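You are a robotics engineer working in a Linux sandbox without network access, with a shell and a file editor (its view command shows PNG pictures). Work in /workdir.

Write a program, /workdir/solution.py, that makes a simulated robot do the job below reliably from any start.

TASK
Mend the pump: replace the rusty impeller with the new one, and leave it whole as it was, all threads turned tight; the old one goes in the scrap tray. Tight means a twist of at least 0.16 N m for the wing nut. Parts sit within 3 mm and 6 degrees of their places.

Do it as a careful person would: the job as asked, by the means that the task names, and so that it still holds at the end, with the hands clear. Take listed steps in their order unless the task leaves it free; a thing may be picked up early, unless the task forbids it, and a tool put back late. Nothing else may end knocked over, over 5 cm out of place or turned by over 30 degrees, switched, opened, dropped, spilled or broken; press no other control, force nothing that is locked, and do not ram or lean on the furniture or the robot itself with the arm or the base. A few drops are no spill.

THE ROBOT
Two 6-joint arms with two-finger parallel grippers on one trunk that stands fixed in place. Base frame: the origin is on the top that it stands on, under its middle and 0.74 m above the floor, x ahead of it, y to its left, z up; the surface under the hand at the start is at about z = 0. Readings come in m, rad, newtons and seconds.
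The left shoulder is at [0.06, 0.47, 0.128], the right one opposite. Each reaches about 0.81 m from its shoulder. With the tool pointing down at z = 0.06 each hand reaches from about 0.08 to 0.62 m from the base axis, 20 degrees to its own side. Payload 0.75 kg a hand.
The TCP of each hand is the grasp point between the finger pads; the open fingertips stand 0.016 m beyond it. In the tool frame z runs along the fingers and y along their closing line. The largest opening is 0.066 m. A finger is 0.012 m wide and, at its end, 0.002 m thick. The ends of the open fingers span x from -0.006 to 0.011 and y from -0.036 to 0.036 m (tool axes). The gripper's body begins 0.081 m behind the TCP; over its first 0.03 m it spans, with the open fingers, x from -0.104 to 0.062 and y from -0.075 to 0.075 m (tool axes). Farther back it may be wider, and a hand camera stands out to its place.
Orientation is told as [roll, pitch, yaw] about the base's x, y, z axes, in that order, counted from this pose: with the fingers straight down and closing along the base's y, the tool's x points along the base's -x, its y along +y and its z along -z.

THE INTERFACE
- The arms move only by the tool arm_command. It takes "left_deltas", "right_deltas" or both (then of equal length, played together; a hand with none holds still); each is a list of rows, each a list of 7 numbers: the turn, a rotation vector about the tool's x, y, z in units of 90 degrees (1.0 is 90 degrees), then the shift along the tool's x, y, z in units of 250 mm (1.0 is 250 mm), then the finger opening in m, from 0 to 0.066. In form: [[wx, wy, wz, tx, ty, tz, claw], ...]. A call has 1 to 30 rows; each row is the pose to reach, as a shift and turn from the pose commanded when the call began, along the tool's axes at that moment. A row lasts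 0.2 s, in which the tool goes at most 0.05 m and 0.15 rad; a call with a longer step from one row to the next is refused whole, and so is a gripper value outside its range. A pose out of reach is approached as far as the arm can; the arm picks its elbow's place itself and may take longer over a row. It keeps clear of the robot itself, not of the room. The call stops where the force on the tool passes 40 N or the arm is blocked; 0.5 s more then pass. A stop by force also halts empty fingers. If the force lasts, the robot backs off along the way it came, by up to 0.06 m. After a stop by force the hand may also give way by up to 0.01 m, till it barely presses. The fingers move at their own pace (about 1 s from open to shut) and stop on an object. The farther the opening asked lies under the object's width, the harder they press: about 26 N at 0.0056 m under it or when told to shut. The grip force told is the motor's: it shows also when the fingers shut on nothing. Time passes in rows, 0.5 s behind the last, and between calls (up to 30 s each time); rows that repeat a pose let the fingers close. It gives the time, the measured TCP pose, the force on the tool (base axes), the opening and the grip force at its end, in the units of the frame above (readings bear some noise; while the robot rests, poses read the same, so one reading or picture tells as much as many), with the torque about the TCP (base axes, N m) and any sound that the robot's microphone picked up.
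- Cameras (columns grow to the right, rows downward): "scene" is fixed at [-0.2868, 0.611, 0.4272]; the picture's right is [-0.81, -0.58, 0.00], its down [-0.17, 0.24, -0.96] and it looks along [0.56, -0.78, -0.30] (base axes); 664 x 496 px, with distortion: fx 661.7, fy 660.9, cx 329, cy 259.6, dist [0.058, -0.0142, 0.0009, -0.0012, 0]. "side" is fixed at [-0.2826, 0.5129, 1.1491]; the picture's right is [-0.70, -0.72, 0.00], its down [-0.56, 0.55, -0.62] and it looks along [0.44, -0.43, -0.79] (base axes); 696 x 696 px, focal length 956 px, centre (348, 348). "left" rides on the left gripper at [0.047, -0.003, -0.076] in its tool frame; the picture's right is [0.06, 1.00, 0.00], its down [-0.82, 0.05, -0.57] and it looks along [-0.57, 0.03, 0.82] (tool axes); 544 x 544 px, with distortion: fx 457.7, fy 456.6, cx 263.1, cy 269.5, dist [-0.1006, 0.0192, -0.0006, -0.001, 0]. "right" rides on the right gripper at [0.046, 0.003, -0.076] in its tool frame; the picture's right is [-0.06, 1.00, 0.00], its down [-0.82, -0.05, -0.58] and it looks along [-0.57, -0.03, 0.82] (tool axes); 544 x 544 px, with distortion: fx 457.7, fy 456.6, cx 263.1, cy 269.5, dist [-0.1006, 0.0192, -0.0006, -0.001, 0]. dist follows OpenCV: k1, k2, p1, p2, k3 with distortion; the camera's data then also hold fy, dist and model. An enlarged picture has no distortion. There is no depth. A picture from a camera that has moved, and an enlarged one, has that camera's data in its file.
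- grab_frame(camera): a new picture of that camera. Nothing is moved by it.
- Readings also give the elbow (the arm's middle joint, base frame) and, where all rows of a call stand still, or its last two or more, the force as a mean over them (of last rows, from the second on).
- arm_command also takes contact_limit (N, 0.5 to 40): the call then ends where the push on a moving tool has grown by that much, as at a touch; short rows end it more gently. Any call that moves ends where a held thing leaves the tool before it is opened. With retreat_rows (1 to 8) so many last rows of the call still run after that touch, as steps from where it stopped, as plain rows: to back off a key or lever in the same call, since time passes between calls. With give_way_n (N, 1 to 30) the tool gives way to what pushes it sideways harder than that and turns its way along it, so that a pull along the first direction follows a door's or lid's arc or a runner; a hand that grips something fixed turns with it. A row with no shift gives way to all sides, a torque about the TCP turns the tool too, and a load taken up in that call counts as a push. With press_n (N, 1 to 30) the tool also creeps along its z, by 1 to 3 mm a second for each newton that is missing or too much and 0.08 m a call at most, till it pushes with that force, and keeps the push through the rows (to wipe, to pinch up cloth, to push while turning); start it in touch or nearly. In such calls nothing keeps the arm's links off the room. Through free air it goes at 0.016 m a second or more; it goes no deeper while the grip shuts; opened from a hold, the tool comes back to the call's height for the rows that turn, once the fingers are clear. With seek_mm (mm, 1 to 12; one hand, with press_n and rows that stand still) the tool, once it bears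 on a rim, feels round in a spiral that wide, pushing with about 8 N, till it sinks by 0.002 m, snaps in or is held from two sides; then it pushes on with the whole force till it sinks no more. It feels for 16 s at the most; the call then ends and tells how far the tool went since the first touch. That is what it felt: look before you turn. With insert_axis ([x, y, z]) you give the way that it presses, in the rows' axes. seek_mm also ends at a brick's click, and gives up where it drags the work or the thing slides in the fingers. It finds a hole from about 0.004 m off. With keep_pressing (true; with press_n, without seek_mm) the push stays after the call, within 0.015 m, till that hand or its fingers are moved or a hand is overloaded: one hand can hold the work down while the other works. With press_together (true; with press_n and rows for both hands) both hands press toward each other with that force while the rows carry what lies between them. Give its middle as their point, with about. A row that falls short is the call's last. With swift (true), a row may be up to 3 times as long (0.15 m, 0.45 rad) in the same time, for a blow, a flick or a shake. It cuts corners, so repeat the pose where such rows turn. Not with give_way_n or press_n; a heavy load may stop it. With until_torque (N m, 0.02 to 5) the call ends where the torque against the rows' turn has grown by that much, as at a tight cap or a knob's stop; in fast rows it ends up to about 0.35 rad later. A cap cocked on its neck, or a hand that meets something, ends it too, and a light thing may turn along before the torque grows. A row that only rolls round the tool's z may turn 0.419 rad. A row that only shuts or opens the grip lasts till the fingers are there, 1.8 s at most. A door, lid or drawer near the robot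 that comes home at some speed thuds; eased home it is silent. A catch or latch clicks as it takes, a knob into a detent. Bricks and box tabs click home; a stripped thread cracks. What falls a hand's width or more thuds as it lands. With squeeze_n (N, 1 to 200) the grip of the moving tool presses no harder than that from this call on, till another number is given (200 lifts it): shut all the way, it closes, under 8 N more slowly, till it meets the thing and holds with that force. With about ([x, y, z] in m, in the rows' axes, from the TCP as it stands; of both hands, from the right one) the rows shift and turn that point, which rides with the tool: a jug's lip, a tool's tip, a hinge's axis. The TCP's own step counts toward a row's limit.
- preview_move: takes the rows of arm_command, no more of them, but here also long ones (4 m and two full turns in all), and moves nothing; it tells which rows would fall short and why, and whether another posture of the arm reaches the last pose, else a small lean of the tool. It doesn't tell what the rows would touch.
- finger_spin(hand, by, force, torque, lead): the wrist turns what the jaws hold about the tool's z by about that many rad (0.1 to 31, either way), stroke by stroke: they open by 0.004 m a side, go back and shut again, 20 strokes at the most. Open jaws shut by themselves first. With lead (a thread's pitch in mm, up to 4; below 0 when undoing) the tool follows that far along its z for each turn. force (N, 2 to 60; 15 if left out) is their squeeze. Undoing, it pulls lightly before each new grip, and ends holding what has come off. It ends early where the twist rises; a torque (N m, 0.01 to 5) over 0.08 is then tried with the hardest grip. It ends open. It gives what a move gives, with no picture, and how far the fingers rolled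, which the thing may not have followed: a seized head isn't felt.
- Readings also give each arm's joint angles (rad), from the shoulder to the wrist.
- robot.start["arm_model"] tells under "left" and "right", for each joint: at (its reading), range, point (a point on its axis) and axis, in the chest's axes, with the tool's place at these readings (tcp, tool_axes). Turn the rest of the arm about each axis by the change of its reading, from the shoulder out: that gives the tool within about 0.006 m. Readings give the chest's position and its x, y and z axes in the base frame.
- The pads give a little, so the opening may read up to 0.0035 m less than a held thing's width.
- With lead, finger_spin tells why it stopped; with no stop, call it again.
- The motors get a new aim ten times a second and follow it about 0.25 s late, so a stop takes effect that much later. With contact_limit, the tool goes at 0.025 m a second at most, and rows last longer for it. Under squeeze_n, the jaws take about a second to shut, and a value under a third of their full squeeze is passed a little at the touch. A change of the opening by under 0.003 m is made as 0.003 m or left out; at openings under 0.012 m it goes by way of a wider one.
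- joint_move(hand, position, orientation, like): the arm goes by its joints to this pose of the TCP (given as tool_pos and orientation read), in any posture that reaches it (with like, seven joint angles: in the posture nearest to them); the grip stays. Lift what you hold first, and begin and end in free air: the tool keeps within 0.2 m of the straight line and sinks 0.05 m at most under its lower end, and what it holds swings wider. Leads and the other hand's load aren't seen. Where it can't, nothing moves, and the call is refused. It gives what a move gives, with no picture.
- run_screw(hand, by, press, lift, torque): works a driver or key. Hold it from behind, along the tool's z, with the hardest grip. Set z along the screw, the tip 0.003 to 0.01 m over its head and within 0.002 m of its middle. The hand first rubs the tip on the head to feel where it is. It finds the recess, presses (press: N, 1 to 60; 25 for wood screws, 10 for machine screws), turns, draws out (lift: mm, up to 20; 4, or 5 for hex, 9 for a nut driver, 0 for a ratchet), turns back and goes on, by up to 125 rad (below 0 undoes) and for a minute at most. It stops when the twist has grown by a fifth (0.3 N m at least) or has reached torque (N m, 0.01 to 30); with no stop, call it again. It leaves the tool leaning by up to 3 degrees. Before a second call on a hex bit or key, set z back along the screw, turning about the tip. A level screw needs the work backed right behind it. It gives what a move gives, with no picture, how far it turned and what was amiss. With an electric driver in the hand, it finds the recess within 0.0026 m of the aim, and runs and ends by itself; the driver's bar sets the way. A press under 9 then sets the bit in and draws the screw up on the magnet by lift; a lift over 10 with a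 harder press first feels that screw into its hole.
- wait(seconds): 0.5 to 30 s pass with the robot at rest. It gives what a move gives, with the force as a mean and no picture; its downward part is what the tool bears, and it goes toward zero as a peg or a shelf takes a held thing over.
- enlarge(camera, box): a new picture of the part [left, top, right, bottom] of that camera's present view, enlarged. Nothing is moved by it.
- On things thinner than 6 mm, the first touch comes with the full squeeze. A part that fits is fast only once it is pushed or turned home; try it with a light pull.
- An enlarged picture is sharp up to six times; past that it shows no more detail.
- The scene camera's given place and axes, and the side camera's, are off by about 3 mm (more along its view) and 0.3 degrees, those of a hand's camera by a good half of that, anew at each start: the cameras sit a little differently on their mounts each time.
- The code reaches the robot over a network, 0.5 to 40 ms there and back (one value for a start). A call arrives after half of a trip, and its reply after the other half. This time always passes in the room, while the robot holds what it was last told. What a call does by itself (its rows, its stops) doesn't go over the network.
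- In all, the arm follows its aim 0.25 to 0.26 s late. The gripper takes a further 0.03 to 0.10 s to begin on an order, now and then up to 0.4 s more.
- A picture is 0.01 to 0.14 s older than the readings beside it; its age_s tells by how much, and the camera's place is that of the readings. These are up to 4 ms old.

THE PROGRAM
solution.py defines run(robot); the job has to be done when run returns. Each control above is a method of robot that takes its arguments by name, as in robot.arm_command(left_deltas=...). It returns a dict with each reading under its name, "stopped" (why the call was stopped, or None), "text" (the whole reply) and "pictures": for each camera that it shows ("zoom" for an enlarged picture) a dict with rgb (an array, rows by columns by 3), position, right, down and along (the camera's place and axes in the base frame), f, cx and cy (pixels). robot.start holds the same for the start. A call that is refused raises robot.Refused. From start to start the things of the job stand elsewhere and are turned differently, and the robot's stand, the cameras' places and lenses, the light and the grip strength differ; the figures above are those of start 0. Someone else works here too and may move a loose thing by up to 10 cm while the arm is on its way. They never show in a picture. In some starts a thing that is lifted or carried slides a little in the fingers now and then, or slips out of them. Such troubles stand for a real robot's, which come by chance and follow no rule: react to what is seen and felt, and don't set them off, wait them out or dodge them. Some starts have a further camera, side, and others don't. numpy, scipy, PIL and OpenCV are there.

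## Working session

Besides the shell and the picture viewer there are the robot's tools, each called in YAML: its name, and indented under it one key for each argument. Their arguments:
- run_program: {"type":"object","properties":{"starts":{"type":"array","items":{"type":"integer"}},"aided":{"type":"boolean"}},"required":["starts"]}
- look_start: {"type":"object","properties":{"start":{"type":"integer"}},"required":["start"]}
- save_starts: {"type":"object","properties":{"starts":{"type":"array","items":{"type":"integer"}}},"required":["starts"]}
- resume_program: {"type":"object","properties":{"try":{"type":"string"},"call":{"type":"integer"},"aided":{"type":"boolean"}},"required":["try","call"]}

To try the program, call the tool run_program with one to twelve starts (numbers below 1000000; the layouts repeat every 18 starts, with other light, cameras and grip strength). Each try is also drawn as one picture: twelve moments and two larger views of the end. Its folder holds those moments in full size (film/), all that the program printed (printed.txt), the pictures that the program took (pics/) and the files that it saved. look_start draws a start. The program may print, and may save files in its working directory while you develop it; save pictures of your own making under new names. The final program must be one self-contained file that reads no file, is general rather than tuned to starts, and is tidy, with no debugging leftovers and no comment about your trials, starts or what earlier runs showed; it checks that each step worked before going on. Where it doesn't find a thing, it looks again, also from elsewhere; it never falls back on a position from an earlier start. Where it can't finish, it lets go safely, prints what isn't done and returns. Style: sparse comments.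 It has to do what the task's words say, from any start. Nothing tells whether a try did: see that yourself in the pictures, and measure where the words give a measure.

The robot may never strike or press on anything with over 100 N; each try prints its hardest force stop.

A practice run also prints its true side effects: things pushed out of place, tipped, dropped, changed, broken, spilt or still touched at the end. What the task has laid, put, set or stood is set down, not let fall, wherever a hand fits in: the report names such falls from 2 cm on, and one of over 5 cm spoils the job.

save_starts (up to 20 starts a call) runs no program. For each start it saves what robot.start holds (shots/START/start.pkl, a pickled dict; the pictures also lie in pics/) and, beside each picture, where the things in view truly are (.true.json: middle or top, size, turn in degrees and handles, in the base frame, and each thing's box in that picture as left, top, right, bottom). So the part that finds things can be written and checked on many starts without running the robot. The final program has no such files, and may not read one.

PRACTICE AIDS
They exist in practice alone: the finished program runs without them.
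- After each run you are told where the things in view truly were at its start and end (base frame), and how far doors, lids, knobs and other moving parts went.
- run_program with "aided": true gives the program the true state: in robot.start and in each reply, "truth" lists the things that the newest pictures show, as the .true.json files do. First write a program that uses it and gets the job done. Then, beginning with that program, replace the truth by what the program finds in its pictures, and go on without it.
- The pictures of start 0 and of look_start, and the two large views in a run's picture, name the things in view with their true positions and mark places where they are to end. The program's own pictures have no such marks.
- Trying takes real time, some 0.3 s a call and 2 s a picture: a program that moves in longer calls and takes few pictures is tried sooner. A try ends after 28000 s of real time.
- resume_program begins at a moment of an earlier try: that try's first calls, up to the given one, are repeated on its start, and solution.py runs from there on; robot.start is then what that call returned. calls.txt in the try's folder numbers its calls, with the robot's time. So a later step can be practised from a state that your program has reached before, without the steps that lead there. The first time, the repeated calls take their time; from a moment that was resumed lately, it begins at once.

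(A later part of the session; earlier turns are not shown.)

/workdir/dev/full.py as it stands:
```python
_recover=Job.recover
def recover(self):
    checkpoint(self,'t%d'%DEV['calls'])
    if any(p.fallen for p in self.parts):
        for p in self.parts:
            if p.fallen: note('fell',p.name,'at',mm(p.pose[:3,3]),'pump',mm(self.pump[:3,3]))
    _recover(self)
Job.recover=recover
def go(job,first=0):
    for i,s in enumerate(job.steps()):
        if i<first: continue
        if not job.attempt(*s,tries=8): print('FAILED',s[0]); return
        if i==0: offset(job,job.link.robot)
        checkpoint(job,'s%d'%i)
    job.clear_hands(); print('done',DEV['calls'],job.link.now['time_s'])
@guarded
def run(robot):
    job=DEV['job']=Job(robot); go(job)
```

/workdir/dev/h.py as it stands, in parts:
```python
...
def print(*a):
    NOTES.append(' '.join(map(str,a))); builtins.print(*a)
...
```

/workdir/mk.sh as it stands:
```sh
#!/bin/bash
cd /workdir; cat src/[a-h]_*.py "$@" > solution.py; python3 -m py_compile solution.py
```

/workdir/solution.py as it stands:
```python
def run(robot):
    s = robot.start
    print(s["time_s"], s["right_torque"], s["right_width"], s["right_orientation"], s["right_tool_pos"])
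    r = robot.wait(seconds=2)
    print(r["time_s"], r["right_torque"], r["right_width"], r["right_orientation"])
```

resume_program:
  try: "063_start307"
  call: 828

```text
start 307: the program ran to its end; ended at 1067 s after 1 calls; force stops 0; side effects: cp nut is still touched; picture: runs/065_start307/film.png
truly, at the start (base frame, m): new impeller middle [0.395, -0.327, 0.014], turned 28.0 degrees; pump cover middle [0.26, -0.053, 0.109], turned -90.0 degrees; wing nut middle [0.26, 0.005, 0.113], turned -90.0 degrees; wing nut middle [0.26, -0.111, 0.113], turned -90.0 degrees; rusty impeller middle [0.26, -0.053, 0.094], turned -90.0 degrees; scrap top [0.265, 0.163, 0.004], turned -22.0 degrees; scrap tray middle [0.265, 0.163, 0.014], turned -22.0 degrees; pump leaflet middle [0.565, 0.075, 0.133], turned -91.0 degrees
truly, at the end (base frame, m): new impeller middle [0.26, -0.053, 0.094], turned 30.0 degrees; pump cover middle [0.26, -0.053, 0.109], turned -90.0 degrees; wing nut middle [0.26, 0.005, 0.113], turned 24.0 degrees; wing nut middle [0.26, -0.111, 0.113], turned 8.0 degrees; rusty impeller middle [0.266, 0.163, 0.018], turned -7.0 degrees; scrap top [0.265, 0.163, 0.004], turned -22.0 degrees; scrap tray middle [0.265, 0.163, 0.014], turned -22.0 degrees; pump leaflet middle [0.565, 0.075, 0.133], turned -91.0 degrees; tool battery middle [0.28, 0.74, 0.168], turned -90.0 degrees
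1064.8 [0.25, 0.18, 0.61] 0.0154 [0.019, 0.01, 1.255] [0.2584, -0.1162, 0.1231]
1067.4 [0.11, 0.16, 0.38] 0.0155 [0.019, 0.01, 1.248]
```

```bash
cd /workdir && cp dev/sol_062.py solution.py && cmp solution.py runs/063_start307/solution.py && echo "same as the tested file" && python3 -c "import solution; print(solution.run)" && wc -l solution.py && for d in runs/063_*; do echo "$d: $(tr '\n' '|' < $d/printed.txt)"; done; grep -n '#' solution.py | grep -v '^\S*\s*# -----' | cut -c1-170
```

```text
same as the tested file
<function run at 0x7ffa6cd3e7a0>
1807 solution.py
runs/063_start300: The pump is mended.|
runs/063_start301: While trying to take off the left wing nut: the left wing nut slipped out of the fingers|The pump is mended.|
runs/063_start302: The pump is mended.|
runs/063_start303: The pump is mended.|
runs/063_start304: The pump is mended.|
runs/063_start305: While trying to put the rusty impeller in the scrap tray: the rusty impeller slipped out of the fingers|The pump is mended.|
runs/063_start306: While trying to fit the cover: the cover is no longer where it was|The pump is mended.|
runs/063_start307: The pump is mended.|
runs/063_start308: The pump is mended.|
runs/063_start309: The pump is mended.|
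runs/063_start310: The pump is mended.|
runs/063_start311: The pump is mended.|
524:    # Spreads of the errors: joint zeros, joint flex under the weight, the arm's base, the camera's mount.
771:        self.steady = 0.8 * np.arctan(base / (0.37 * self.top))  # from a smaller lean it rights itself
917:            self.leeway = min(self.leeway + 0.002, 0.012)  # the obstacles are drawn on the large side
1040:    # Spreads of a part's pose: on the table, upright or not; in the fingers, as gripped and after sliding (tool axes).
1436:    TIGHT = 0.5  # N m as read, which includes the wrist's own friction
1678:                rise += 5 * MM  # a loose impeller slides back under the fingers, so go farther on one grip
```

```bash
cd /workdir && cat dev/mont.py | head -20; python3 - <<'P'
import glob,cv2,numpy as np
tiles=[]
for d in sorted(glob.glob('runs/063_start*')):
    ps=sorted(glob.glob(d+'/pics/*.png'),key=lambda p:int(p.split('/')[-1].split('_')[0]))
    ims=[cv2.resize(cv2.imread(p),(250,250)) for p in (ps[-3],ps[-1])]
    t=np.hstack(ims); cv2.putText(t,d[-3:],(4,20),0,0.7,(0,255,255),2); tiles.append(t)
cv2.imwrite('v/end063.png',np.vstack([np.hstack(tiles[i:i+3]) for i in range(0,12,3)]))
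P
```

```text
import sys,cv2,numpy as np,glob,os
# usage: mont.py out cols size files...
out,cols,size=sys.argv[1],int(sys.argv[2]),int(sys.argv[3]); ims=[]
for f in sys.argv[4:]:
    im=cv2.imread(f); s=size/max(im.shape[:2]); im=cv2.resize(im,None,fx=s,fy=s,interpolation=cv2.INTER_AREA if s<1 else cv2.INTER_CUBIC)
    c=np.zeros((size,size,3),np.uint8); c[:im.shape[0],:im.shape[1]]=im[:size,:size]; cv2.putText(c,os.path.basename(f)[:-4],(3,size-6),0,0.45,(0,255,255),1); ims.append(c)
while len(ims)%cols: ims.append(np.zeros_like(ims[0]))
cv2.imwrite(out,np.vstack([np.hstack(ims[i:i+cols]) for i in range(0,len(ims),cols)]))
```

View /workdir/v/end063.png

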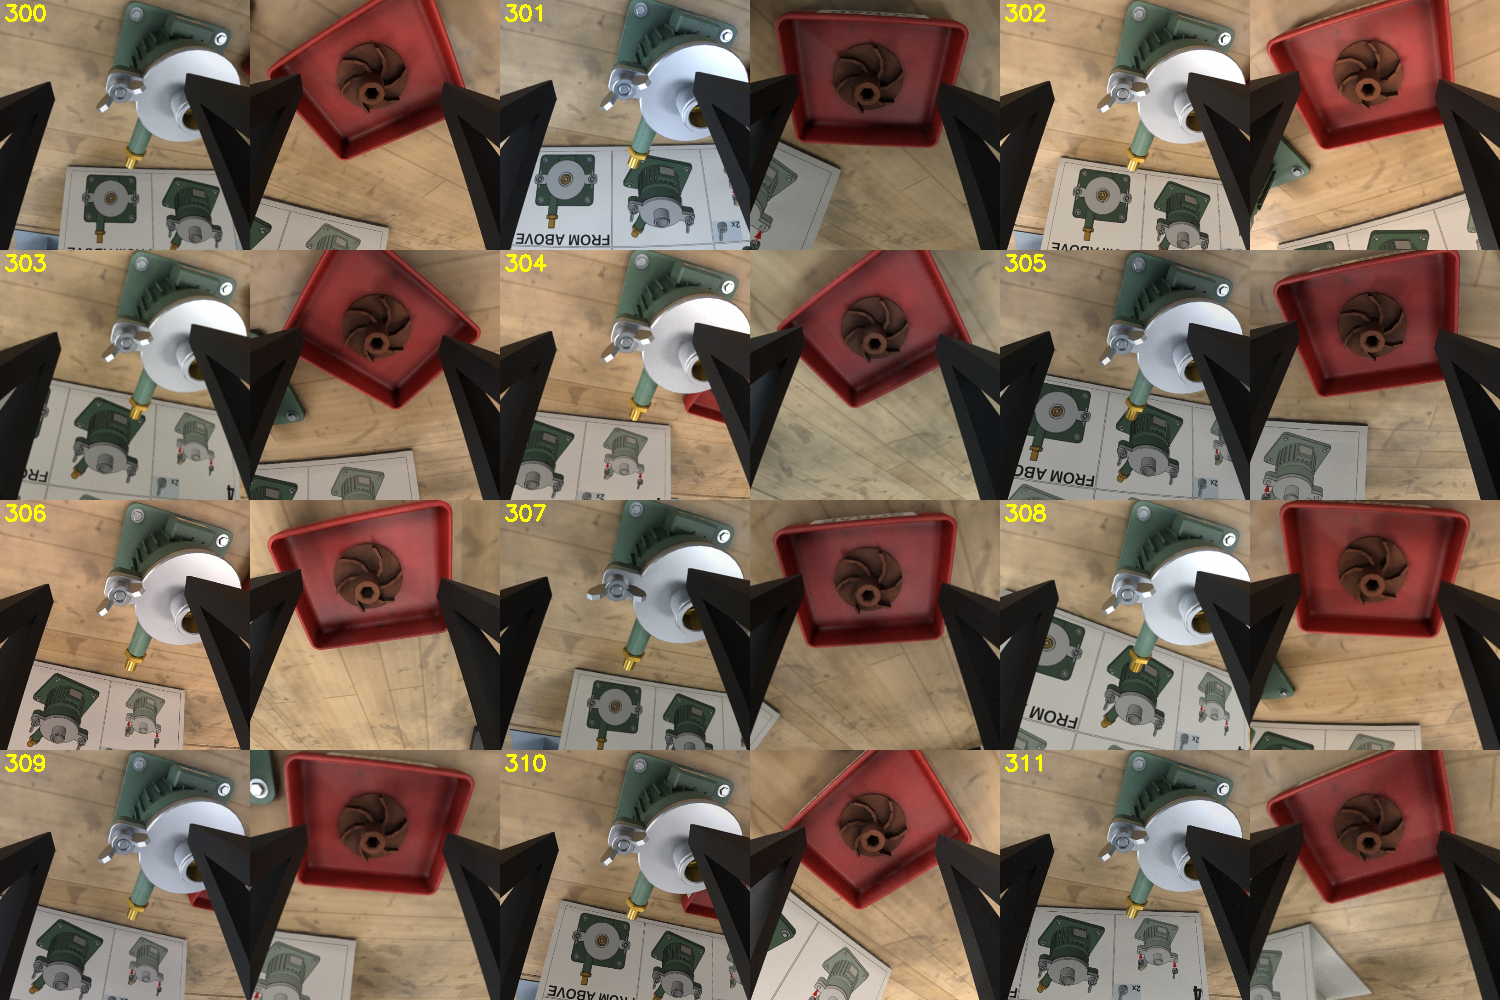

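run_program:
  starts: [312,313,314,315,316,317,318,319,320,321,322,323]

```text
start 312: the program ran to its end; ended at 991 s after 769 calls; force stops 0; side effects: none; picture: runs/066_start312/film.png
truly, at the start (base frame, m): new impeller middle [0.426, -0.166, 0.014], turned 174.0 degrees; pump cover middle [0.26, 0.047, 0.109], turned -90.0 degrees; wing nut middle [0.26, 0.105, 0.113], turned -90.0 degrees; wing nut middle [0.26, -0.011, 0.113], turned -90.0 degrees; rusty impeller middle [0.26, 0.047, 0.094], turned -90.0 degrees; scrap top [0.261, 0.18, 0.004], turned 156.0 degrees; pump leaflet middle [0.48, 0.173, 0.133], turned -81.0 degrees; scrap tray middle [0.261, 0.18, 0.014], turned 156.0 degrees
truly, at the end (base frame, m): new impeller middle [0.26, 0.047, 0.094], turned 150.0 degrees; pump cover middle [0.26, 0.047, 0.109], turned -90.0 degrees; wing nut middle [0.26, 0.105, 0.113], turned -79.0 degrees; wing nut middle [0.26, -0.011, 0.113], turned 40.0 degrees; rusty impeller middle [0.262, 0.179, 0.018], turned -112.0 degrees; scrap top [0.261, 0.18, 0.004], turned 156.0 degrees; scrap tray middle [0.261, 0.18, 0.014], turned 156.0 degrees; pump leaflet middle [0.48, 0.173, 0.133], turned -81.0 degrees
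The pump is mended.

start 313: the program ran to its end; ended at 1223 s after 989 calls; force stops 2, the hardest at 44 N; side effects: none; picture: runs/066_start313/film.png
truly, at the start (base frame, m): new impeller middle [0.264, -0.213, 0.014], turned -18.0 degrees; pump cover middle [0.26, 0.047, 0.109], turned -90.0 degrees; wing nut middle [0.26, 0.105, 0.113], turned -90.0 degrees; wing nut middle [0.26, -0.011, 0.113], turned -90.0 degrees; rusty impeller middle [0.26, 0.047, 0.094], turned -90.0 degrees; scrap top [0.168, 0.194, 0.004], turned -55.0 degrees; scrap tray middle [0.168, 0.194, 0.014], turned -55.0 degrees; pump leaflet middle [0.565, 0.125, 0.133], turned -90.0 degrees
truly, at the end (base frame, m): new impeller middle [0.26, 0.047, 0.094], turned -31.0 degrees; pump cover middle [0.26, 0.047, 0.109], turned -90.0 degrees; wing nut middle [0.26, 0.105, 0.113], turned -62.0 degrees; wing nut middle [0.26, -0.011, 0.119], turned -132.0 degrees; rusty impeller middle [0.169, 0.19, 0.018], turned -99.0 degrees; scrap top [0.168, 0.194, 0.004], turned -55.0 degrees; scrap tray middle [0.168, 0.194, 0.014], turned -55.0 degrees; pump leaflet middle [0.565, 0.125, 0.133], turned -90.0 degrees
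While trying to screw on the right wing nut: the right wing nut sits badly in the fingers
While trying to screw on the right wing nut: the right wing nut sits badly in the fingers
While trying to screw on the right wing nut: the fingers missed the right wing nut
While trying to screw on the right wing nut: the right wing nut sits badly in the fingers
While trying to screw on the right wing nut: the fingers missed the right wing nut
While trying to screw on the right wing nut: the fingers missed the right wing nut
While trying to screw on the right wing nut: the fingers missed the right wing nut
While trying to screw on the right wing nut: the fingers missed the right wing nut
While trying to screw on the right wing nut: the fingers missed the right wing nut
While trying to screw on the right wing nut: the fingers missed the right wing nut
While trying to screw on the right wing nut: the fingers missed the right wing nut
While trying to screw on the right wing nut: the fingers missed the right wing nut
Not done: screw on the right wing nut; check that the left wing nut is tight; check that the right wing nut is tight; check the scrap tray

start 314: the program ran to its end; ended at 1007 s after 770 calls; force stops 0; side effects: none; picture: runs/066_start314/film.png
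truly, at the start (base frame, m): new impeller middle [0.298, -0.086, 0.014], turned 179.0 degrees; pump cover middle [0.31, 0.047, 0.109], turned -90.0 degrees; wing nut middle [0.31, 0.105, 0.113], turned -90.0 degrees; wing nut middle [0.31, -0.011, 0.113], turned -90.0 degrees; rusty impeller middle [0.31, 0.047, 0.094], turned -90.0 degrees; scrap top [0.406, 0.245, 0.004], turned -117.0 degrees; scrap tray middle [0.406, 0.245, 0.014], turned -117.0 degrees; pump leaflet middle [0.602, 0.105, 0.133], turned -89.0 degrees
truly, at the end (base frame, m): new impeller middle [0.31, 0.047, 0.094], turned 150.0 degrees; pump cover middle [0.31, 0.047, 0.109], turned -90.0 degrees; wing nut middle [0.31, 0.105, 0.113], turned -72.0 degrees; wing nut middle [0.31, -0.011, 0.113], turned 37.0 degrees; rusty impeller middle [0.409, 0.246, 0.018], turned -149.0 degrees; scrap top [0.406, 0.245, 0.004], turned -117.0 degrees; scrap tray middle [0.406, 0.245, 0.014], turned -117.0 degrees
The pump is mended.

start 315: the program ran to its end; ended at 988 s after 780 calls; force stops 0; side effects: none; picture: runs/066_start315/film.png
truly, at the start (base frame, m): new impeller middle [0.17, 0.108, 0.014], turned -170.0 degrees; pump cover middle [0.26, 0.047, 0.109], turned -90.0 degrees; wing nut middle [0.26, 0.105, 0.113], turned -90.0 degrees; wing nut middle [0.26, -0.011, 0.113], turned -90.0 degrees; scrap top [0.232, 0.259, 0.004], turned -109.0 degrees; scrap tray middle [0.232, 0.259, 0.014], turned -109.0 degrees; pump leaflet middle [0.509, 0.116, 0.133], turned -81.0 degrees
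truly, at the end (base frame, m): new impeller middle [0.26, 0.047, 0.094], turned -151.0 degrees; pump cover middle [0.26, 0.047, 0.109], turned -90.0 degrees; wing nut middle [0.26, 0.105, 0.113], turned -71.0 degrees; wing nut middle [0.26, -0.011, 0.113], turned 37.0 degrees; rusty impeller middle [0.233, 0.258, 0.018], turned -132.0 degrees; scrap top [0.232, 0.259, 0.004], turned -109.0 degrees; scrap tray middle [0.232, 0.259, 0.014], turned -109.0 degrees; pump leaflet middle [0.509, 0.116, 0.133], turned -81.0 degrees
The pump is mended.

start 316: the program ran to its end; ended at 994 s after 784 calls; force stops 0; side effects: none; picture: runs/066_start316/film.png
truly, at the start (base frame, m): new impeller middle [0.27, -0.074, 0.014], turned -132.0 degrees; pump cover middle [0.26, 0.047, 0.109], turned -90.0 degrees; wing nut middle [0.26, 0.105, 0.113], turned -90.0 degrees; wing nut middle [0.26, -0.011, 0.113], turned -90.0 degrees; rusty impeller middle [0.26, 0.047, 0.094], turned -90.0 degrees; scrap top [0.326, 0.185, 0.004], turned -75.0 degrees; scrap tray middle [0.326, 0.185, 0.014], turned -75.0 degrees; pump leaflet middle [0.551, -0.066, 0.133], turned -94.0 degrees
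truly, at the end (base frame, m): new impeller middle [0.26, 0.047, 0.094], turned -92.0 degrees; pump cover middle [0.26, 0.047, 0.109], turned -90.0 degrees; wing nut middle [0.26, 0.105, 0.113], turned -73.0 degrees; wing nut middle [0.26, -0.011, 0.113], turned 35.0 degrees; rusty impeller middle [0.328, 0.183, 0.018], turned -115.0 degrees; scrap top [0.326, 0.185, 0.004], turned -75.0 degrees; scrap tray middle [0.326, 0.185, 0.014], turned -75.0 degrees
The pump is mended.

start 317: the program ran to its end; ended at 975 s after 763 calls; force stops 0; side effects: none; picture: runs/066_start317/film.png
truly, at the start (base frame, m): new impeller middle [0.289, -0.258, 0.014], turned 50.0 degrees; pump cover middle [0.21, -0.003, 0.109], turned -90.0 degrees; wing nut middle [0.21, 0.055, 0.113], turned -90.0 degrees; wing nut middle [0.21, -0.061, 0.113], turned -90.0 degrees; scrap top [0.299, 0.235, 0.004], turned -120.0 degrees; pump leaflet middle [0.5, -0.032, 0.133], turned -93.0 degrees; scrap tray middle [0.299, 0.235, 0.014], turned -120.0 degrees
truly, at the end (base frame, m): new impeller middle [0.21, -0.003, 0.094], turned 28.0 degrees; pump cover middle [0.209, -0.003, 0.109], turned -90.0 degrees; wing nut middle [0.21, 0.055, 0.113], turned -69.0 degrees; wing nut middle [0.21, -0.061, 0.113], turned 34.0 degrees; rusty impeller middle [0.299, 0.233, 0.018], turned -123.0 degrees; scrap top [0.299, 0.235, 0.004], turned -120.0 degrees; scrap tray middle [0.299, 0.235, 0.014], turned -120.0 degrees; tool battery middle [0.23, 0.79, 0.168], turned -90.0 degrees
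The pump is mended.

start 318: the program ran to its end; ended at 1034 s after 800 calls; force stops 0; side effects: none; picture: runs/066_start318/film.png
truly, at the start (base frame, m): new impeller middle [0.332, -0.186, 0.014], turned -106.0 degrees; pump cover middle [0.26, 0.047, 0.109], turned -90.0 degrees; wing nut middle [0.26, 0.105, 0.113], turned -90.0 degrees; wing nut middle [0.26, -0.011, 0.113], turned -90.0 degrees; rusty impeller middle [0.26, 0.047, 0.094], turned -90.0 degrees; scrap top [0.21, 0.21, 0.004], turned 153.0 degrees; scrap tray middle [0.21, 0.21, 0.014], turned 153.0 degrees; pump leaflet middle [0.524, 0.171, 0.133], turned -80.0 degrees
truly, at the end (base frame, m): new impeller middle [0.26, 0.047, 0.094], turned -150.0 degrees; pump cover middle [0.259, 0.047, 0.109], turned -90.0 degrees; wing nut middle [0.26, 0.105, 0.113], turned -84.0 degrees; wing nut middle [0.26, -0.011, 0.113], turned 44.0 degrees; rusty impeller middle [0.211, 0.21, 0.018], turned -85.0 degrees; scrap top [0.21, 0.21, 0.004], turned 153.0 degrees; scrap tray middle [0.21, 0.21, 0.014], turned 153.0 degrees; pump leaflet middle [0.524, 0.171, 0.133], turned -80.0 degrees
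While trying to fit the cover: the cover is no longer where it was
The pump is mended.

start 319: the program ran to its end; ended at 955 s after 731 calls; force stops 0; side effects: none; picture: runs/066_start319/film.png
truly, at the start (base frame, m): new impeller middle [0.292, -0.136, 0.014], turned -80.0 degrees; pump cover middle [0.31, -0.003, 0.109], turned -90.0 degrees; wing nut middle [0.31, 0.055, 0.113], turned -90.0 degrees; wing nut middle [0.31, -0.061, 0.113], turned -90.0 degrees; rusty impeller middle [0.31, -0.003, 0.094], turned -90.0 degrees; scrap top [0.294, 0.17, 0.004], turned -44.0 degrees; scrap tray middle [0.294, 0.17, 0.014], turned -44.0 degrees; pump leaflet middle [0.533, 0.049, 0.133], turned -75.0 degrees
truly, at the end (base frame, m): new impeller middle [0.31, -0.003, 0.094], turned -31.0 degrees; pump cover middle [0.31, -0.003, 0.109], turned -90.0 degrees; wing nut middle [0.31, 0.055, 0.113], turned -72.0 degrees; wing nut middle [0.31, -0.061, 0.113], turned 42.0 degrees; rusty impeller middle [0.295, 0.169, 0.018], turned -73.0 degrees; scrap top [0.294, 0.17, 0.004], turned -44.0 degrees; scrap tray middle [0.294, 0.17, 0.014], turned -44.0 degrees; tool battery middle [0.33, 0.79, 0.168], turned -90.0 degrees
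The pump is mended.

start 320: the program ran to its end; ended at 1015 s after 783 calls; force stops 0; side effects: none; picture: runs/066_start320/film.png
truly, at the start (base frame, m): new impeller middle [0.171, -0.005, 0.014], turned 34.0 degrees; pump cover middle [0.26, -0.053, 0.109], turned -90.0 degrees; wing nut middle [0.26, 0.005, 0.113], turned -90.0 degrees; wing nut middle [0.26, -0.111, 0.113], turned -90.0 degrees; rusty impeller middle [0.26, -0.053, 0.094], turned -90.0 degrees; scrap top [0.242, 0.119, 0.004], turned -101.0 degrees; scrap tray middle [0.242, 0.119, 0.014], turned -101.0 degrees; pump leaflet middle [0.537, 0.045, 0.133], turned -89.0 degrees
truly, at the end (base frame, m): new impeller middle [0.26, -0.053, 0.094], turned 30.0 degrees; pump cover middle [0.26, -0.053, 0.109], turned -90.0 degrees; wing nut middle [0.26, 0.005, 0.113], turned -64.0 degrees; wing nut middle [0.26, -0.111, 0.113], turned 33.0 degrees; rusty impeller middle [0.243, 0.116, 0.018], turned -32.0 degrees; scrap top [0.242, 0.119, 0.004], turned -101.0 degrees; scrap tray middle [0.242, 0.119, 0.014], turned -101.0 degrees; tool battery middle [0.28, 0.74, 0.168], turned -90.0 degrees
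While trying to fit the new impeller: the new impeller is no longer where it was
The pump is mended.

start 321: the program ran to its end; ended at 1050 s after 817 calls; force stops 0; side effects: none; picture: runs/066_start321/film.png
truly, at the start (base frame, m): new impeller middle [0.351, -0.184, 0.014], turned 114.0 degrees; pump cover middle [0.31, -0.003, 0.109], turned -90.0 degrees; wing nut middle [0.31, 0.055, 0.113], turned -90.0 degrees; wing nut middle [0.31, -0.061, 0.113], turned -90.0 degrees; rusty impeller middle [0.31, -0.003, 0.094], turned -90.0 degrees; scrap top [0.273, 0.158, 0.004], turned -138.0 degrees; scrap tray middle [0.273, 0.158, 0.014], turned -138.0 degrees; pump leaflet middle [0.543, -0.042, 0.133], turned -91.0 degrees
truly, at the end (base frame, m): new impeller middle [0.31, -0.003, 0.094], turned 90.0 degrees; pump cover middle [0.31, -0.003, 0.109], turned -90.0 degrees; wing nut middle [0.31, 0.055, 0.113], turned -74.0 degrees; wing nut middle [0.31, -0.061, 0.113], turned 46.0 degrees; rusty impeller middle [0.275, 0.156, 0.018], turned -145.0 degrees; scrap top [0.273, 0.158, 0.004], turned -138.0 degrees; scrap tray middle [0.273, 0.158, 0.014], turned -138.0 degrees
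The pump is mended.

start 322: the program ran to its end; ended at 1024 s after 782 calls; force stops 0; side effects: none; picture: runs/066_start322/film.png
truly, at the start (base frame, m): new impeller middle [0.312, -0.116, 0.014], turned -33.0 degrees; pump cover middle [0.31, -0.003, 0.109], turned -90.0 degrees; wing nut middle [0.31, 0.055, 0.113], turned -90.0 degrees; wing nut middle [0.31, -0.061, 0.113], turned -90.0 degrees; rusty impeller middle [0.31, -0.003, 0.094], turned -90.0 degrees; scrap top [0.389, 0.122, 0.004], turned 172.0 degrees; scrap tray middle [0.389, 0.122, 0.014], turned 172.0 degrees; pump leaflet middle [0.611, -0.133, 0.133], turned -85.0 degrees
truly, at the end (base frame, m): new impeller middle [0.31, -0.003, 0.094], turned -91.0 degrees; pump cover middle [0.31, -0.003, 0.109], turned -90.0 degrees; wing nut middle [0.31, 0.055, 0.113], turned -70.0 degrees; wing nut middle [0.31, -0.061, 0.113], turned 40.0 degrees; rusty impeller middle [0.389, 0.12, 0.018], turned -71.0 degrees; scrap top [0.389, 0.122, 0.004], turned 172.0 degrees; scrap tray middle [0.389, 0.122, 0.014], turned 172.0 degrees; tool battery middle [0.33, 0.79, 0.168], turned -90.0 degrees
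The pump is mended.

start 323: the program ran to its end; ended at 1136 s after 912 calls; force stops 0; side effects: none; picture: runs/066_start323/film.png
truly, at the start (base frame, m): new impeller middle [0.202, -0.237, 0.014], turned -44.0 degrees; pump cover middle [0.16, 0.047, 0.109], turned -90.0 degrees; wing nut middle [0.16, 0.105, 0.113], turned -90.0 degrees; wing nut middle [0.16, -0.011, 0.113], turned -90.0 degrees; scrap top [0.164, 0.281, 0.004], turned -76.0 degrees; pump leaflet middle [0.383, 0.071, 0.133], turned -90.0 degrees; scrap tray middle [0.164, 0.281, 0.014], turned -76.0 degrees
truly, at the end (base frame, m): new impeller middle [0.16, 0.047, 0.094], turned -30.0 degrees; pump cover middle [0.16, 0.047, 0.109], turned -90.0 degrees; wing nut middle [0.16, 0.105, 0.113], turned -69.0 degrees; wing nut middle [0.16, -0.011, 0.113], turned 37.0 degrees; rusty impeller middle [0.166, 0.28, 0.018], turned -102.0 degrees; scrap top [0.164, 0.281, 0.004], turned -76.0 degrees; scrap tray middle [0.164, 0.281, 0.014], turned -76.0 degrees; pump leaflet middle [0.383, 0.071, 0.133], turned -90.0 degrees
While trying to put the rusty impeller in the scrap tray: the rusty impeller slipped out of the fingers
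While trying to screw on the left wing nut: the fingers missed the left wing nut
The pump is mended.
```

```bash
cd /workdir && cmp solution.py dev/sol_062.py; d=runs/066_start313; grep -vE "arm_command$" $d/calls.txt | tail -90 | tr '\n' ';'; echo; ls $d/pics/*.png | tail -60 | xargs -n1 basename | tr '\n' ' '
```

```text
11 20.5 s grab_frame;13 25.0 s grab_frame;17 33.8 s grab_frame;19 37.3 s grab_frame;21 42.2 s grab_frame;23 45.2 s grab_frame;25 49.7 s grab_frame;27 54.0 s grab_frame;29 64.1 s grab_frame;31 67.6 s grab_frame;34 74.0 s grab_frame;36 78.7 s grab_frame;132 201.5 s grab_frame;134 206.2 s grab_frame;142 219.3 s grab_frame;258 357.7 s grab_frame;260 364.1 s grab_frame;278 387.1 s grab_frame;280 391.8 s grab_frame;288 403.0 s grab_frame;398 508.9 s grab_frame;400 512.4 s grab_frame;402 516.0 s grab_frame;410 528.1 s grab_frame;412 534.3 s grab_frame;416 541.7 s grab_frame;419 545.0 s grab_frame;427 552.2 s joint_move;430 554.5 s grab_frame;432 558.6 s grab_frame;440 573.1 s grab_frame;445 578.5 s grab_frame;452 584.5 s grab_frame;454 588.3 s grab_frame;463 594.8 s grab_frame;491 621.5 s grab_frame;493 625.4 s grab_frame;498 631.5 s grab_frame;504 637.1 s grab_frame;506 641.7 s grab_frame;514 647.7 s grab_frame;529 663.5 s grab_frame;535 668.5 s grab_frame;543 675.5 s grab_frame;545 680.0 s grab_frame;552 684.9 s grab_frame;652 816.1 s joint_move;663 831.7 s grab_frame;668 835.9 s grab_frame;678 844.6 s grab_frame;680 851.2 s grab_frame;682 857.4 s grab_frame;689 865.9 s joint_move;692 868.3 s grab_frame;695 871.1 s grab_frame;705 879.4 s grab_frame;707 885.5 s grab_frame;709 891.7 s grab_frame;716 900.0 s joint_move;719 902.6 s grab_frame;723 906.2 s grab_frame;732 914.0 s joint_move;735 917.2 s joint_move;738 919.7 s grab_frame;742 923.3 s grab_frame;752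 932.2 s grab_frame;754 938.3 s grab_frame;756 944.6 s grab_frame;763 953.1 s joint_move;766 955.7 s grab_frame;770 959.3 s grab_frame;780 967.6 s grab_frame;782 974.2 s grab_frame;791 980.7 s grab_frame;799 986.2 s grab_frame;843 1026.0 s joint_move;846 1031.5 s grab_frame;863 1052.2 s joint_move;866 1057.8 s grab_frame;884 1078.8 s joint_move;887 1084.4 s grab_frame;895 1097.2 s joint_move;898 1102.7 s grab_frame;908 1117.3 s joint_move;911 1122.9 s grab_frame;928 1146.9 s joint_move;931 1152.5 s grab_frame;953 1176.7 s joint_move;956 1182.2 s grab_frame;987 1216.6 s joint_move;
171_right.png 296_right.png 298_right.png 317_left.png 319_left.png 328_left.png 442_left.png 444_left.png 446_left.png 455_left.png 457_left.png 461_right.png 464_right.png 476_right.png 478_right.png 486_left.png 492_left.png 499_left.png 501_left.png 510_left.png 539_left.png 541_left.png 546_left.png 552_left.png 555_left.png 563_left.png 578_left.png 584_left.png 593_left.png 595_left.png 602_left.png 717_right.png 722_right.png 732_right.png 734_right.png 736_right.png 746_right.png 749_right.png 760_right.png 762_right.png 764_right.png 774_right.png 778_right.png 793_right.png 798_right.png 808_right.png 810_right.png 812_right.png 822_right.png 826_right.png 836_right.png 839_right.png 848_right.png 856_right.png 904_right.png 924_right.png 946_right.png 957_right.png 970_right.png 991_right.png 
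```

```bash
cd /workdir && d=runs/066_start313; python3 dev/mont.py v/a.png 4 400 $(for n in 717 722 732 734 736 746 749 760 762 764 774 778; do echo $d/pics/${n}_right.png; done); ls $d/pics/*.png | xargs -n1 basename | sort -n | tail -24 | tr '\n' ' '; python3 dev/mont.py v/b.png 4 400 $(ls $d/pics/*.png | sort -t/ -k4 -n | tail -19 | head -16); sed -n 660,800p $d/calls.txt | awk '{printf "%s:%s%s ", $1, $2, ($4=="arm_command"?"":"("$4")")}'
```

```text
749_right.png 760_right.png 762_right.png 764_right.png 774_right.png 778_right.png 793_right.png 798_right.png 808_right.png 810_right.png 812_right.png 822_right.png 826_right.png 836_right.png 839_right.png 848_right.png 856_right.png 904_right.png 924_right.png 946_right.png 957_right.png 970_right.png 991_right.png 1016_right.png 660:825.2 661:828.3 662:831.7 663:831.7(grab_frame) 664:833.1 665:834.4 666:835.2 667:835.9 668:835.9(grab_frame) 669:837.5 670:838.3 671:839.0 672:839.8 673:840.7 674:841.4 675:842.1 676:843.5 677:844.6 678:844.6(grab_frame) 679:851.1 680:851.2(grab_frame) 681:857.4 682:857.4(grab_frame) 683:859.5 684:860.4 685:861.3 686:862.5 687:863.6 688:865.1 689:865.9(joint_move) 690:866.8 691:868.3 692:868.3(grab_frame) 693:869.8 694:871.1 695:871.1(grab_frame) 696:872.7 697:873.5 698:874.2 699:874.9 700:875.7 701:876.4 702:877.1 703:878.5 704:879.4 705:879.4(grab_frame) 706:885.5 707:885.5(grab_frame) 708:891.7 709:891.7(grab_frame) 710:893.8 711:894.7 712:895.6 713:896.8 714:897.9 715:899.2 716:900.0(joint_move) 717:901.1 718:902.6 719:902.6(grab_frame) 720:904.1 721:905.4 722:906.1 723:906.2(grab_frame) 724:907.9 725:908.7 726:909.4 727:910.2 728:910.9 729:911.6 730:912.4 731:913.3 732:914.0(joint_move) 733:914.9 734:916.5 735:917.2(joint_move) 736:918.2 737:919.6 738:919.7(grab_frame) 739:921.2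 740:922.6 741:923.3 742:923.3(grab_frame) 743:925.0 744:925.8 745:926.5 746:927.3 747:928.2 748:929.0 749:929.7 750:931.0 751:932.2 752:932.2(grab_frame) 753:938.3 754:938.3(grab_frame) 755:944.5 756:944.6(grab_frame) 757:946.6 758:947.6 759:948.5 760:949.6 761:950.8 762:952.3 763:953.1(joint_move) 764:954.2 765:955.7 766:955.7(grab_frame) 767:957.2 768:958.5 769:959.3 770:959.3(grab_frame) 771:960.9 772:961.7 773:962.4 774:963.1 775:963.9 776:964.6 777:965.3 778:966.5 779:967.6 780:967.6(grab_frame) 781:974.1 782:974.2(grab_frame) 783:975.3 784:976.1 785:976.8 786:977.5 787:978.5 788:979.2 789:979.9 790:980.7 791:980.7(grab_frame) 792:981.8 793:982.5 794:983.2 795:984.0 796:984.7 797:985.4 798:986.2 799:986.2(grab_frame) 800:987.4 
```

View /workdir/v/a.png

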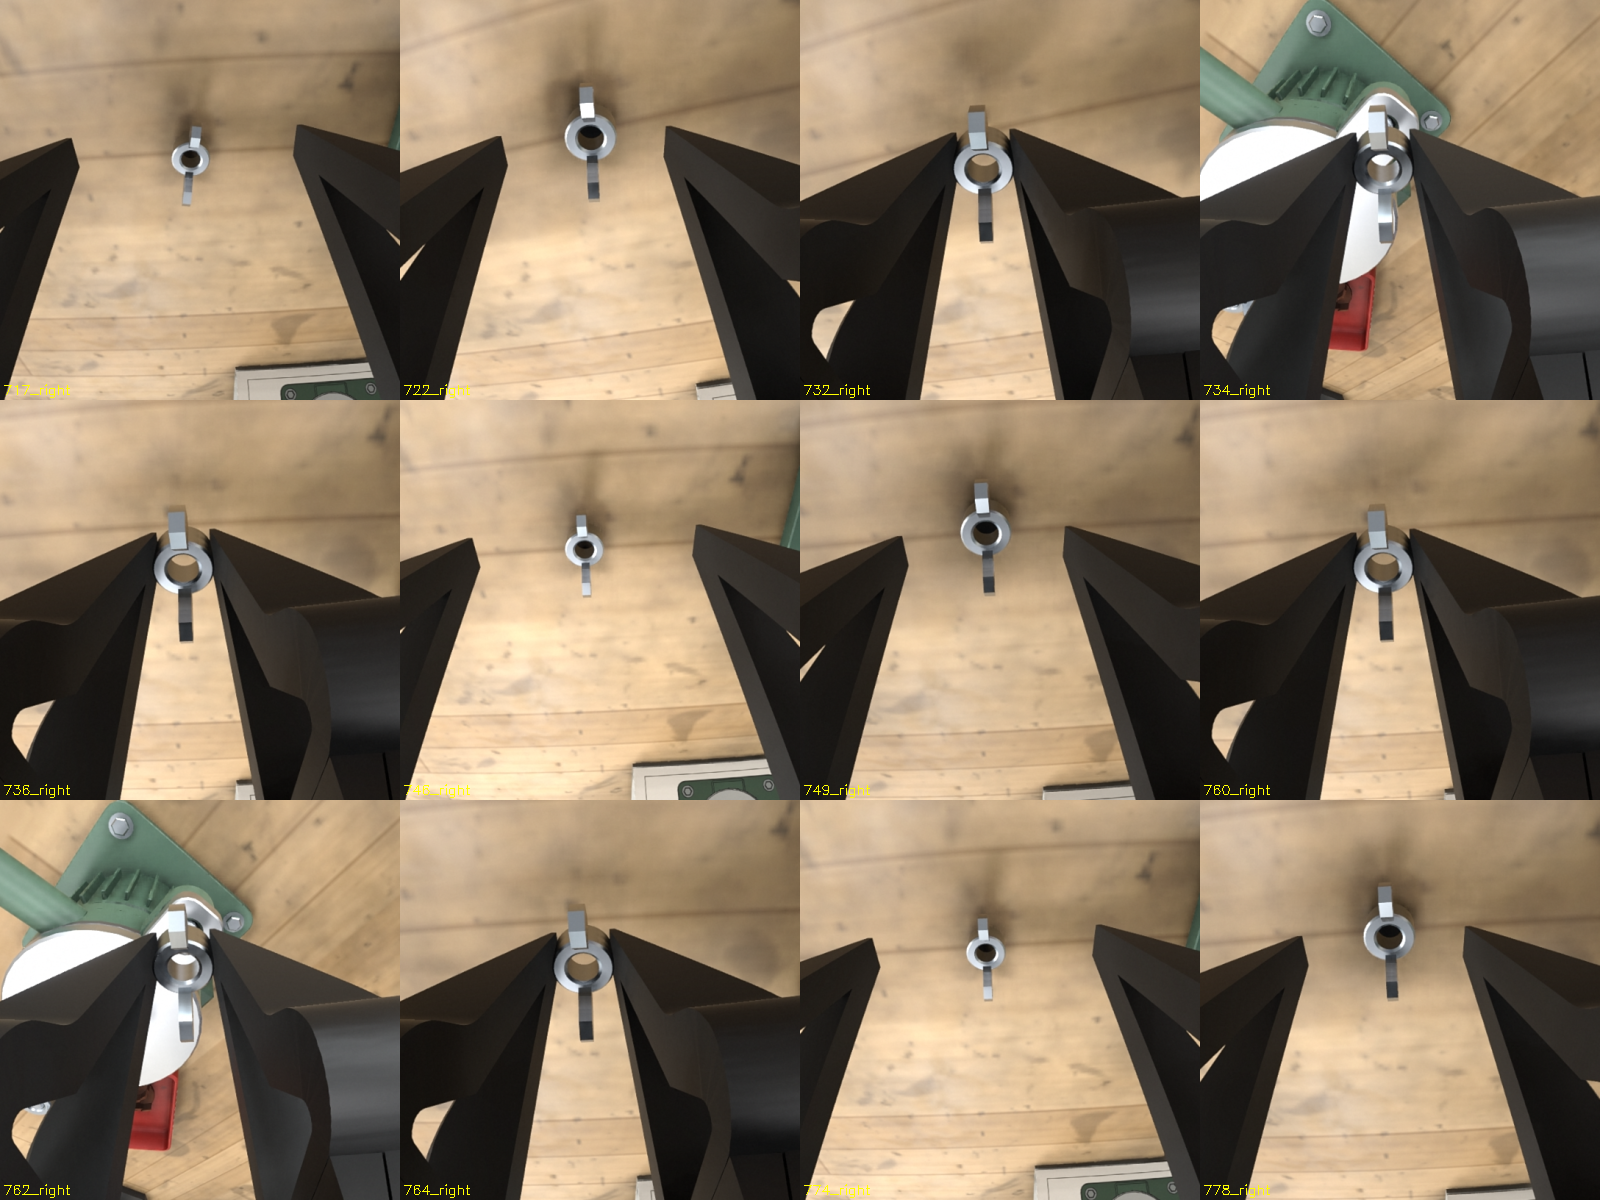

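View /workdir/v/b.png

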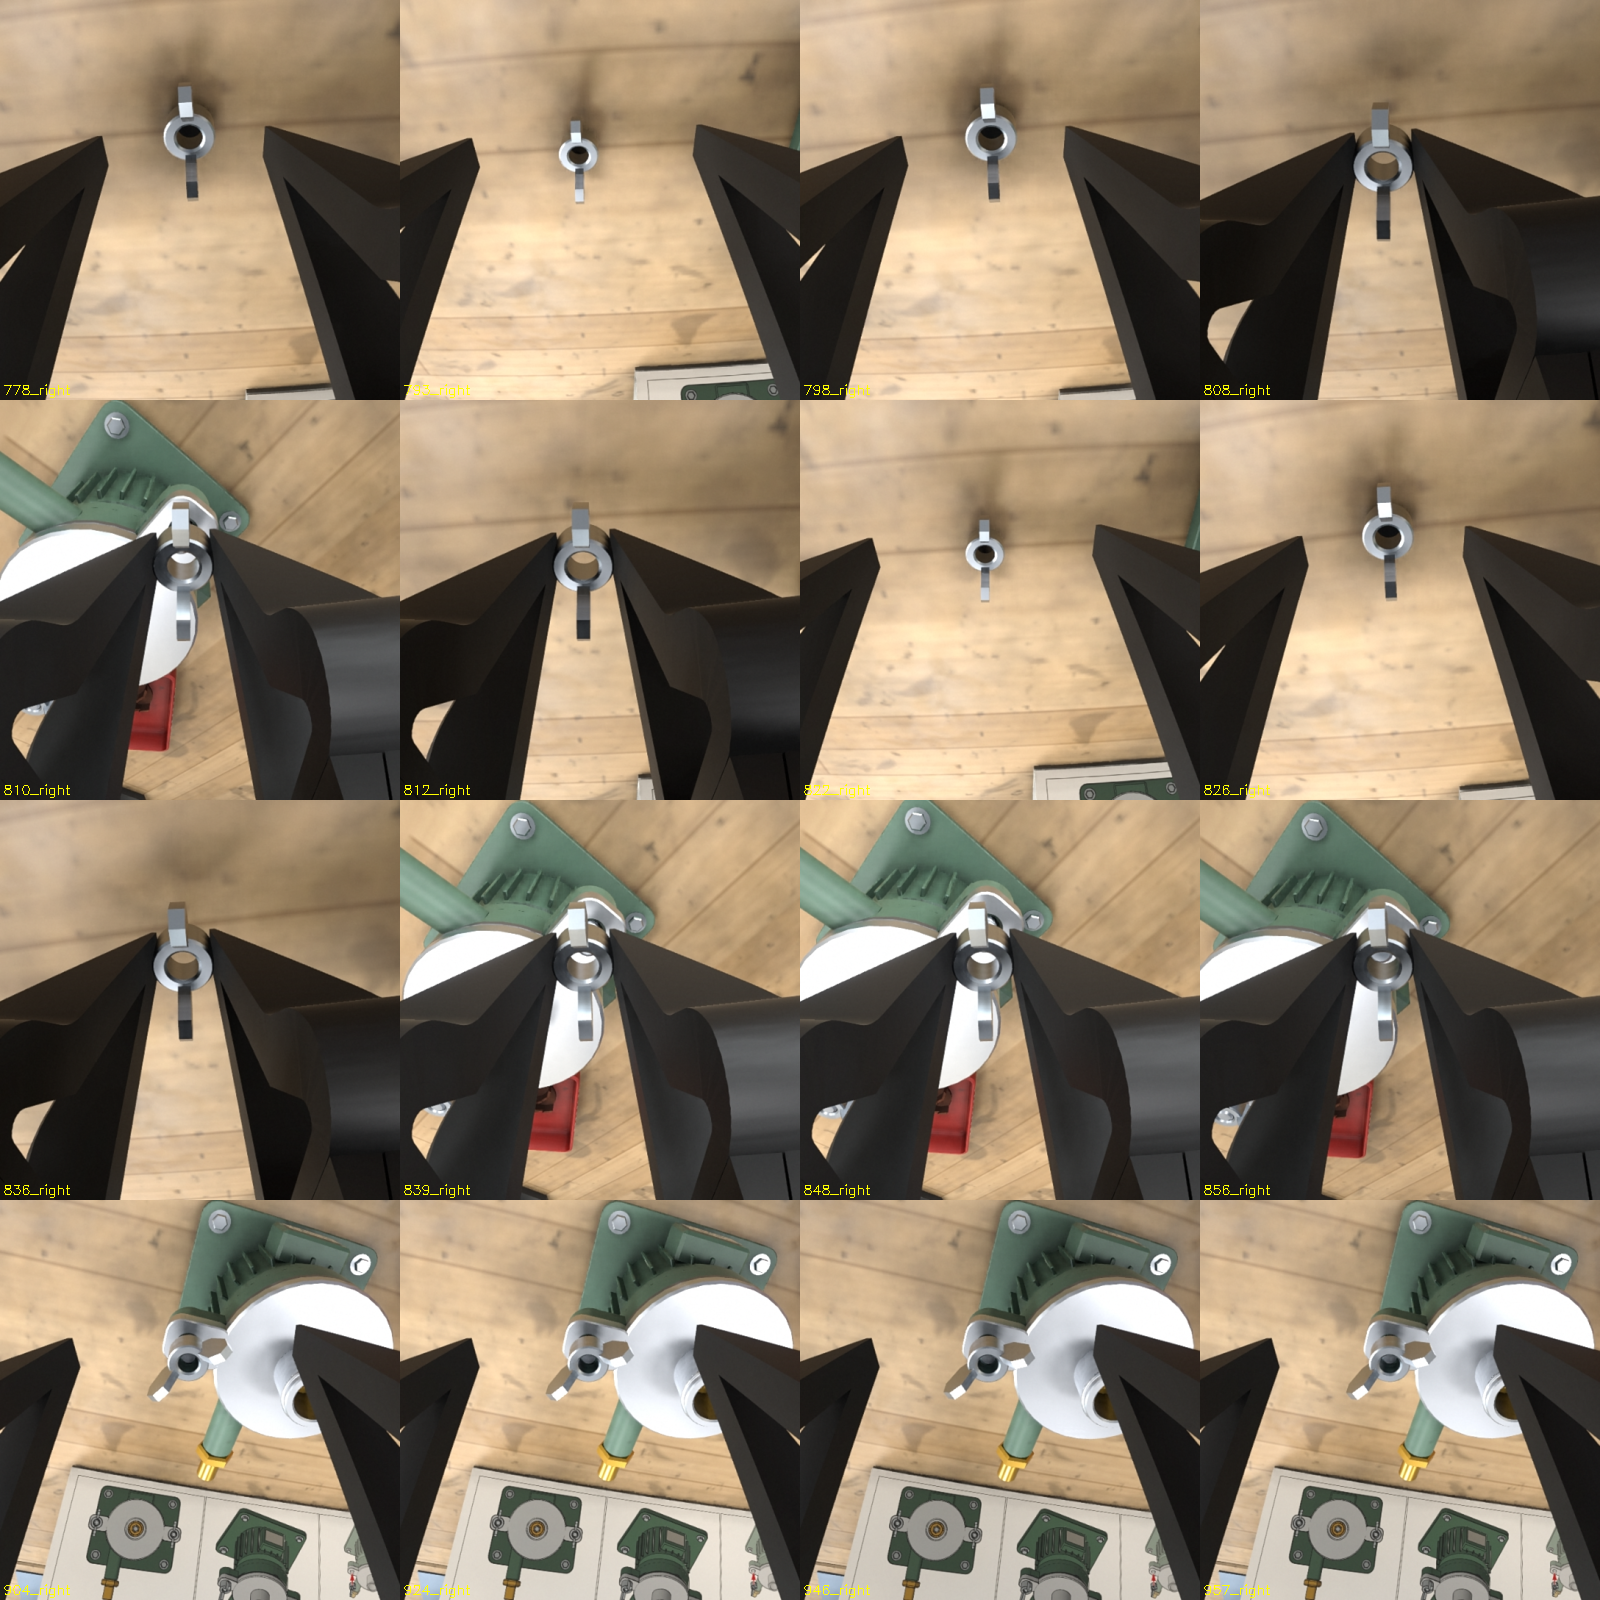

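```bash
cd /workdir && ./mk.sh dev/h.py dev/full.py && python3 -c "import solution; print('ok')"
```

```text
ok
```

run_program:
  starts: [313]
  aided: true

```text
start 313: the program ran to its end; ended at 389 s after 278 calls; force stops 1, the hardest at 40 N; side effects: none; picture: runs/067_start313/film.png
truly, at the start (base frame, m): new impeller middle [0.264, -0.213, 0.014], turned -18.0 degrees; pump cover middle [0.26, 0.047, 0.109], turned -90.0 degrees; wing nut middle [0.26, 0.105, 0.113], turned -90.0 degrees; wing nut middle [0.26, -0.011, 0.113], turned -90.0 degrees; rusty impeller middle [0.26, 0.047, 0.094], turned -90.0 degrees; scrap top [0.168, 0.194, 0.004], turned -55.0 degrees; scrap tray middle [0.168, 0.194, 0.014], turned -55.0 degrees; pump leaflet middle [0.565, 0.125, 0.133], turned -90.0 degrees
truly, at the end (base frame, m): new impeller middle [0.264, -0.213, 0.014], turned -18.0 degrees; pump cover middle [0.26, 0.047, 0.109], turned -89.0 degrees; wing nut middle [0.336, 0.193, 0.011], turned -119.0 degrees; wing nut middle [0.26, -0.011, 0.115], turned 33.0 degrees; scrap top [0.168, 0.194, 0.004], turned -55.0 degrees; scrap tray middle [0.168, 0.194, 0.014], turned -55.0 degrees; pump leaflet middle [0.565, 0.125, 0.133], turned -90.0 degrees
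[174] STOP stopped in row 1 (right hand): the force on the tool passed its limit 
While trying to take off the right wing nut: the fingers missed the right wing nut
While trying to take off the right wing nut: the fingers missed the right wing nut
While trying to take off the right wing nut: the fingers missed the right wing nut
While trying to take off the right wing nut: the fingers missed the right wing nut
While trying to take off the right wing nut: the fingers missed the right wing nut
While trying to take off the right wing nut: the fingers missed the right wing nut
While trying to take off the right wing nut: the fingers missed the right wing nut
While trying to take off the right wing nut: the fingers missed the right wing nut
FAILED take off the right wing nut
```

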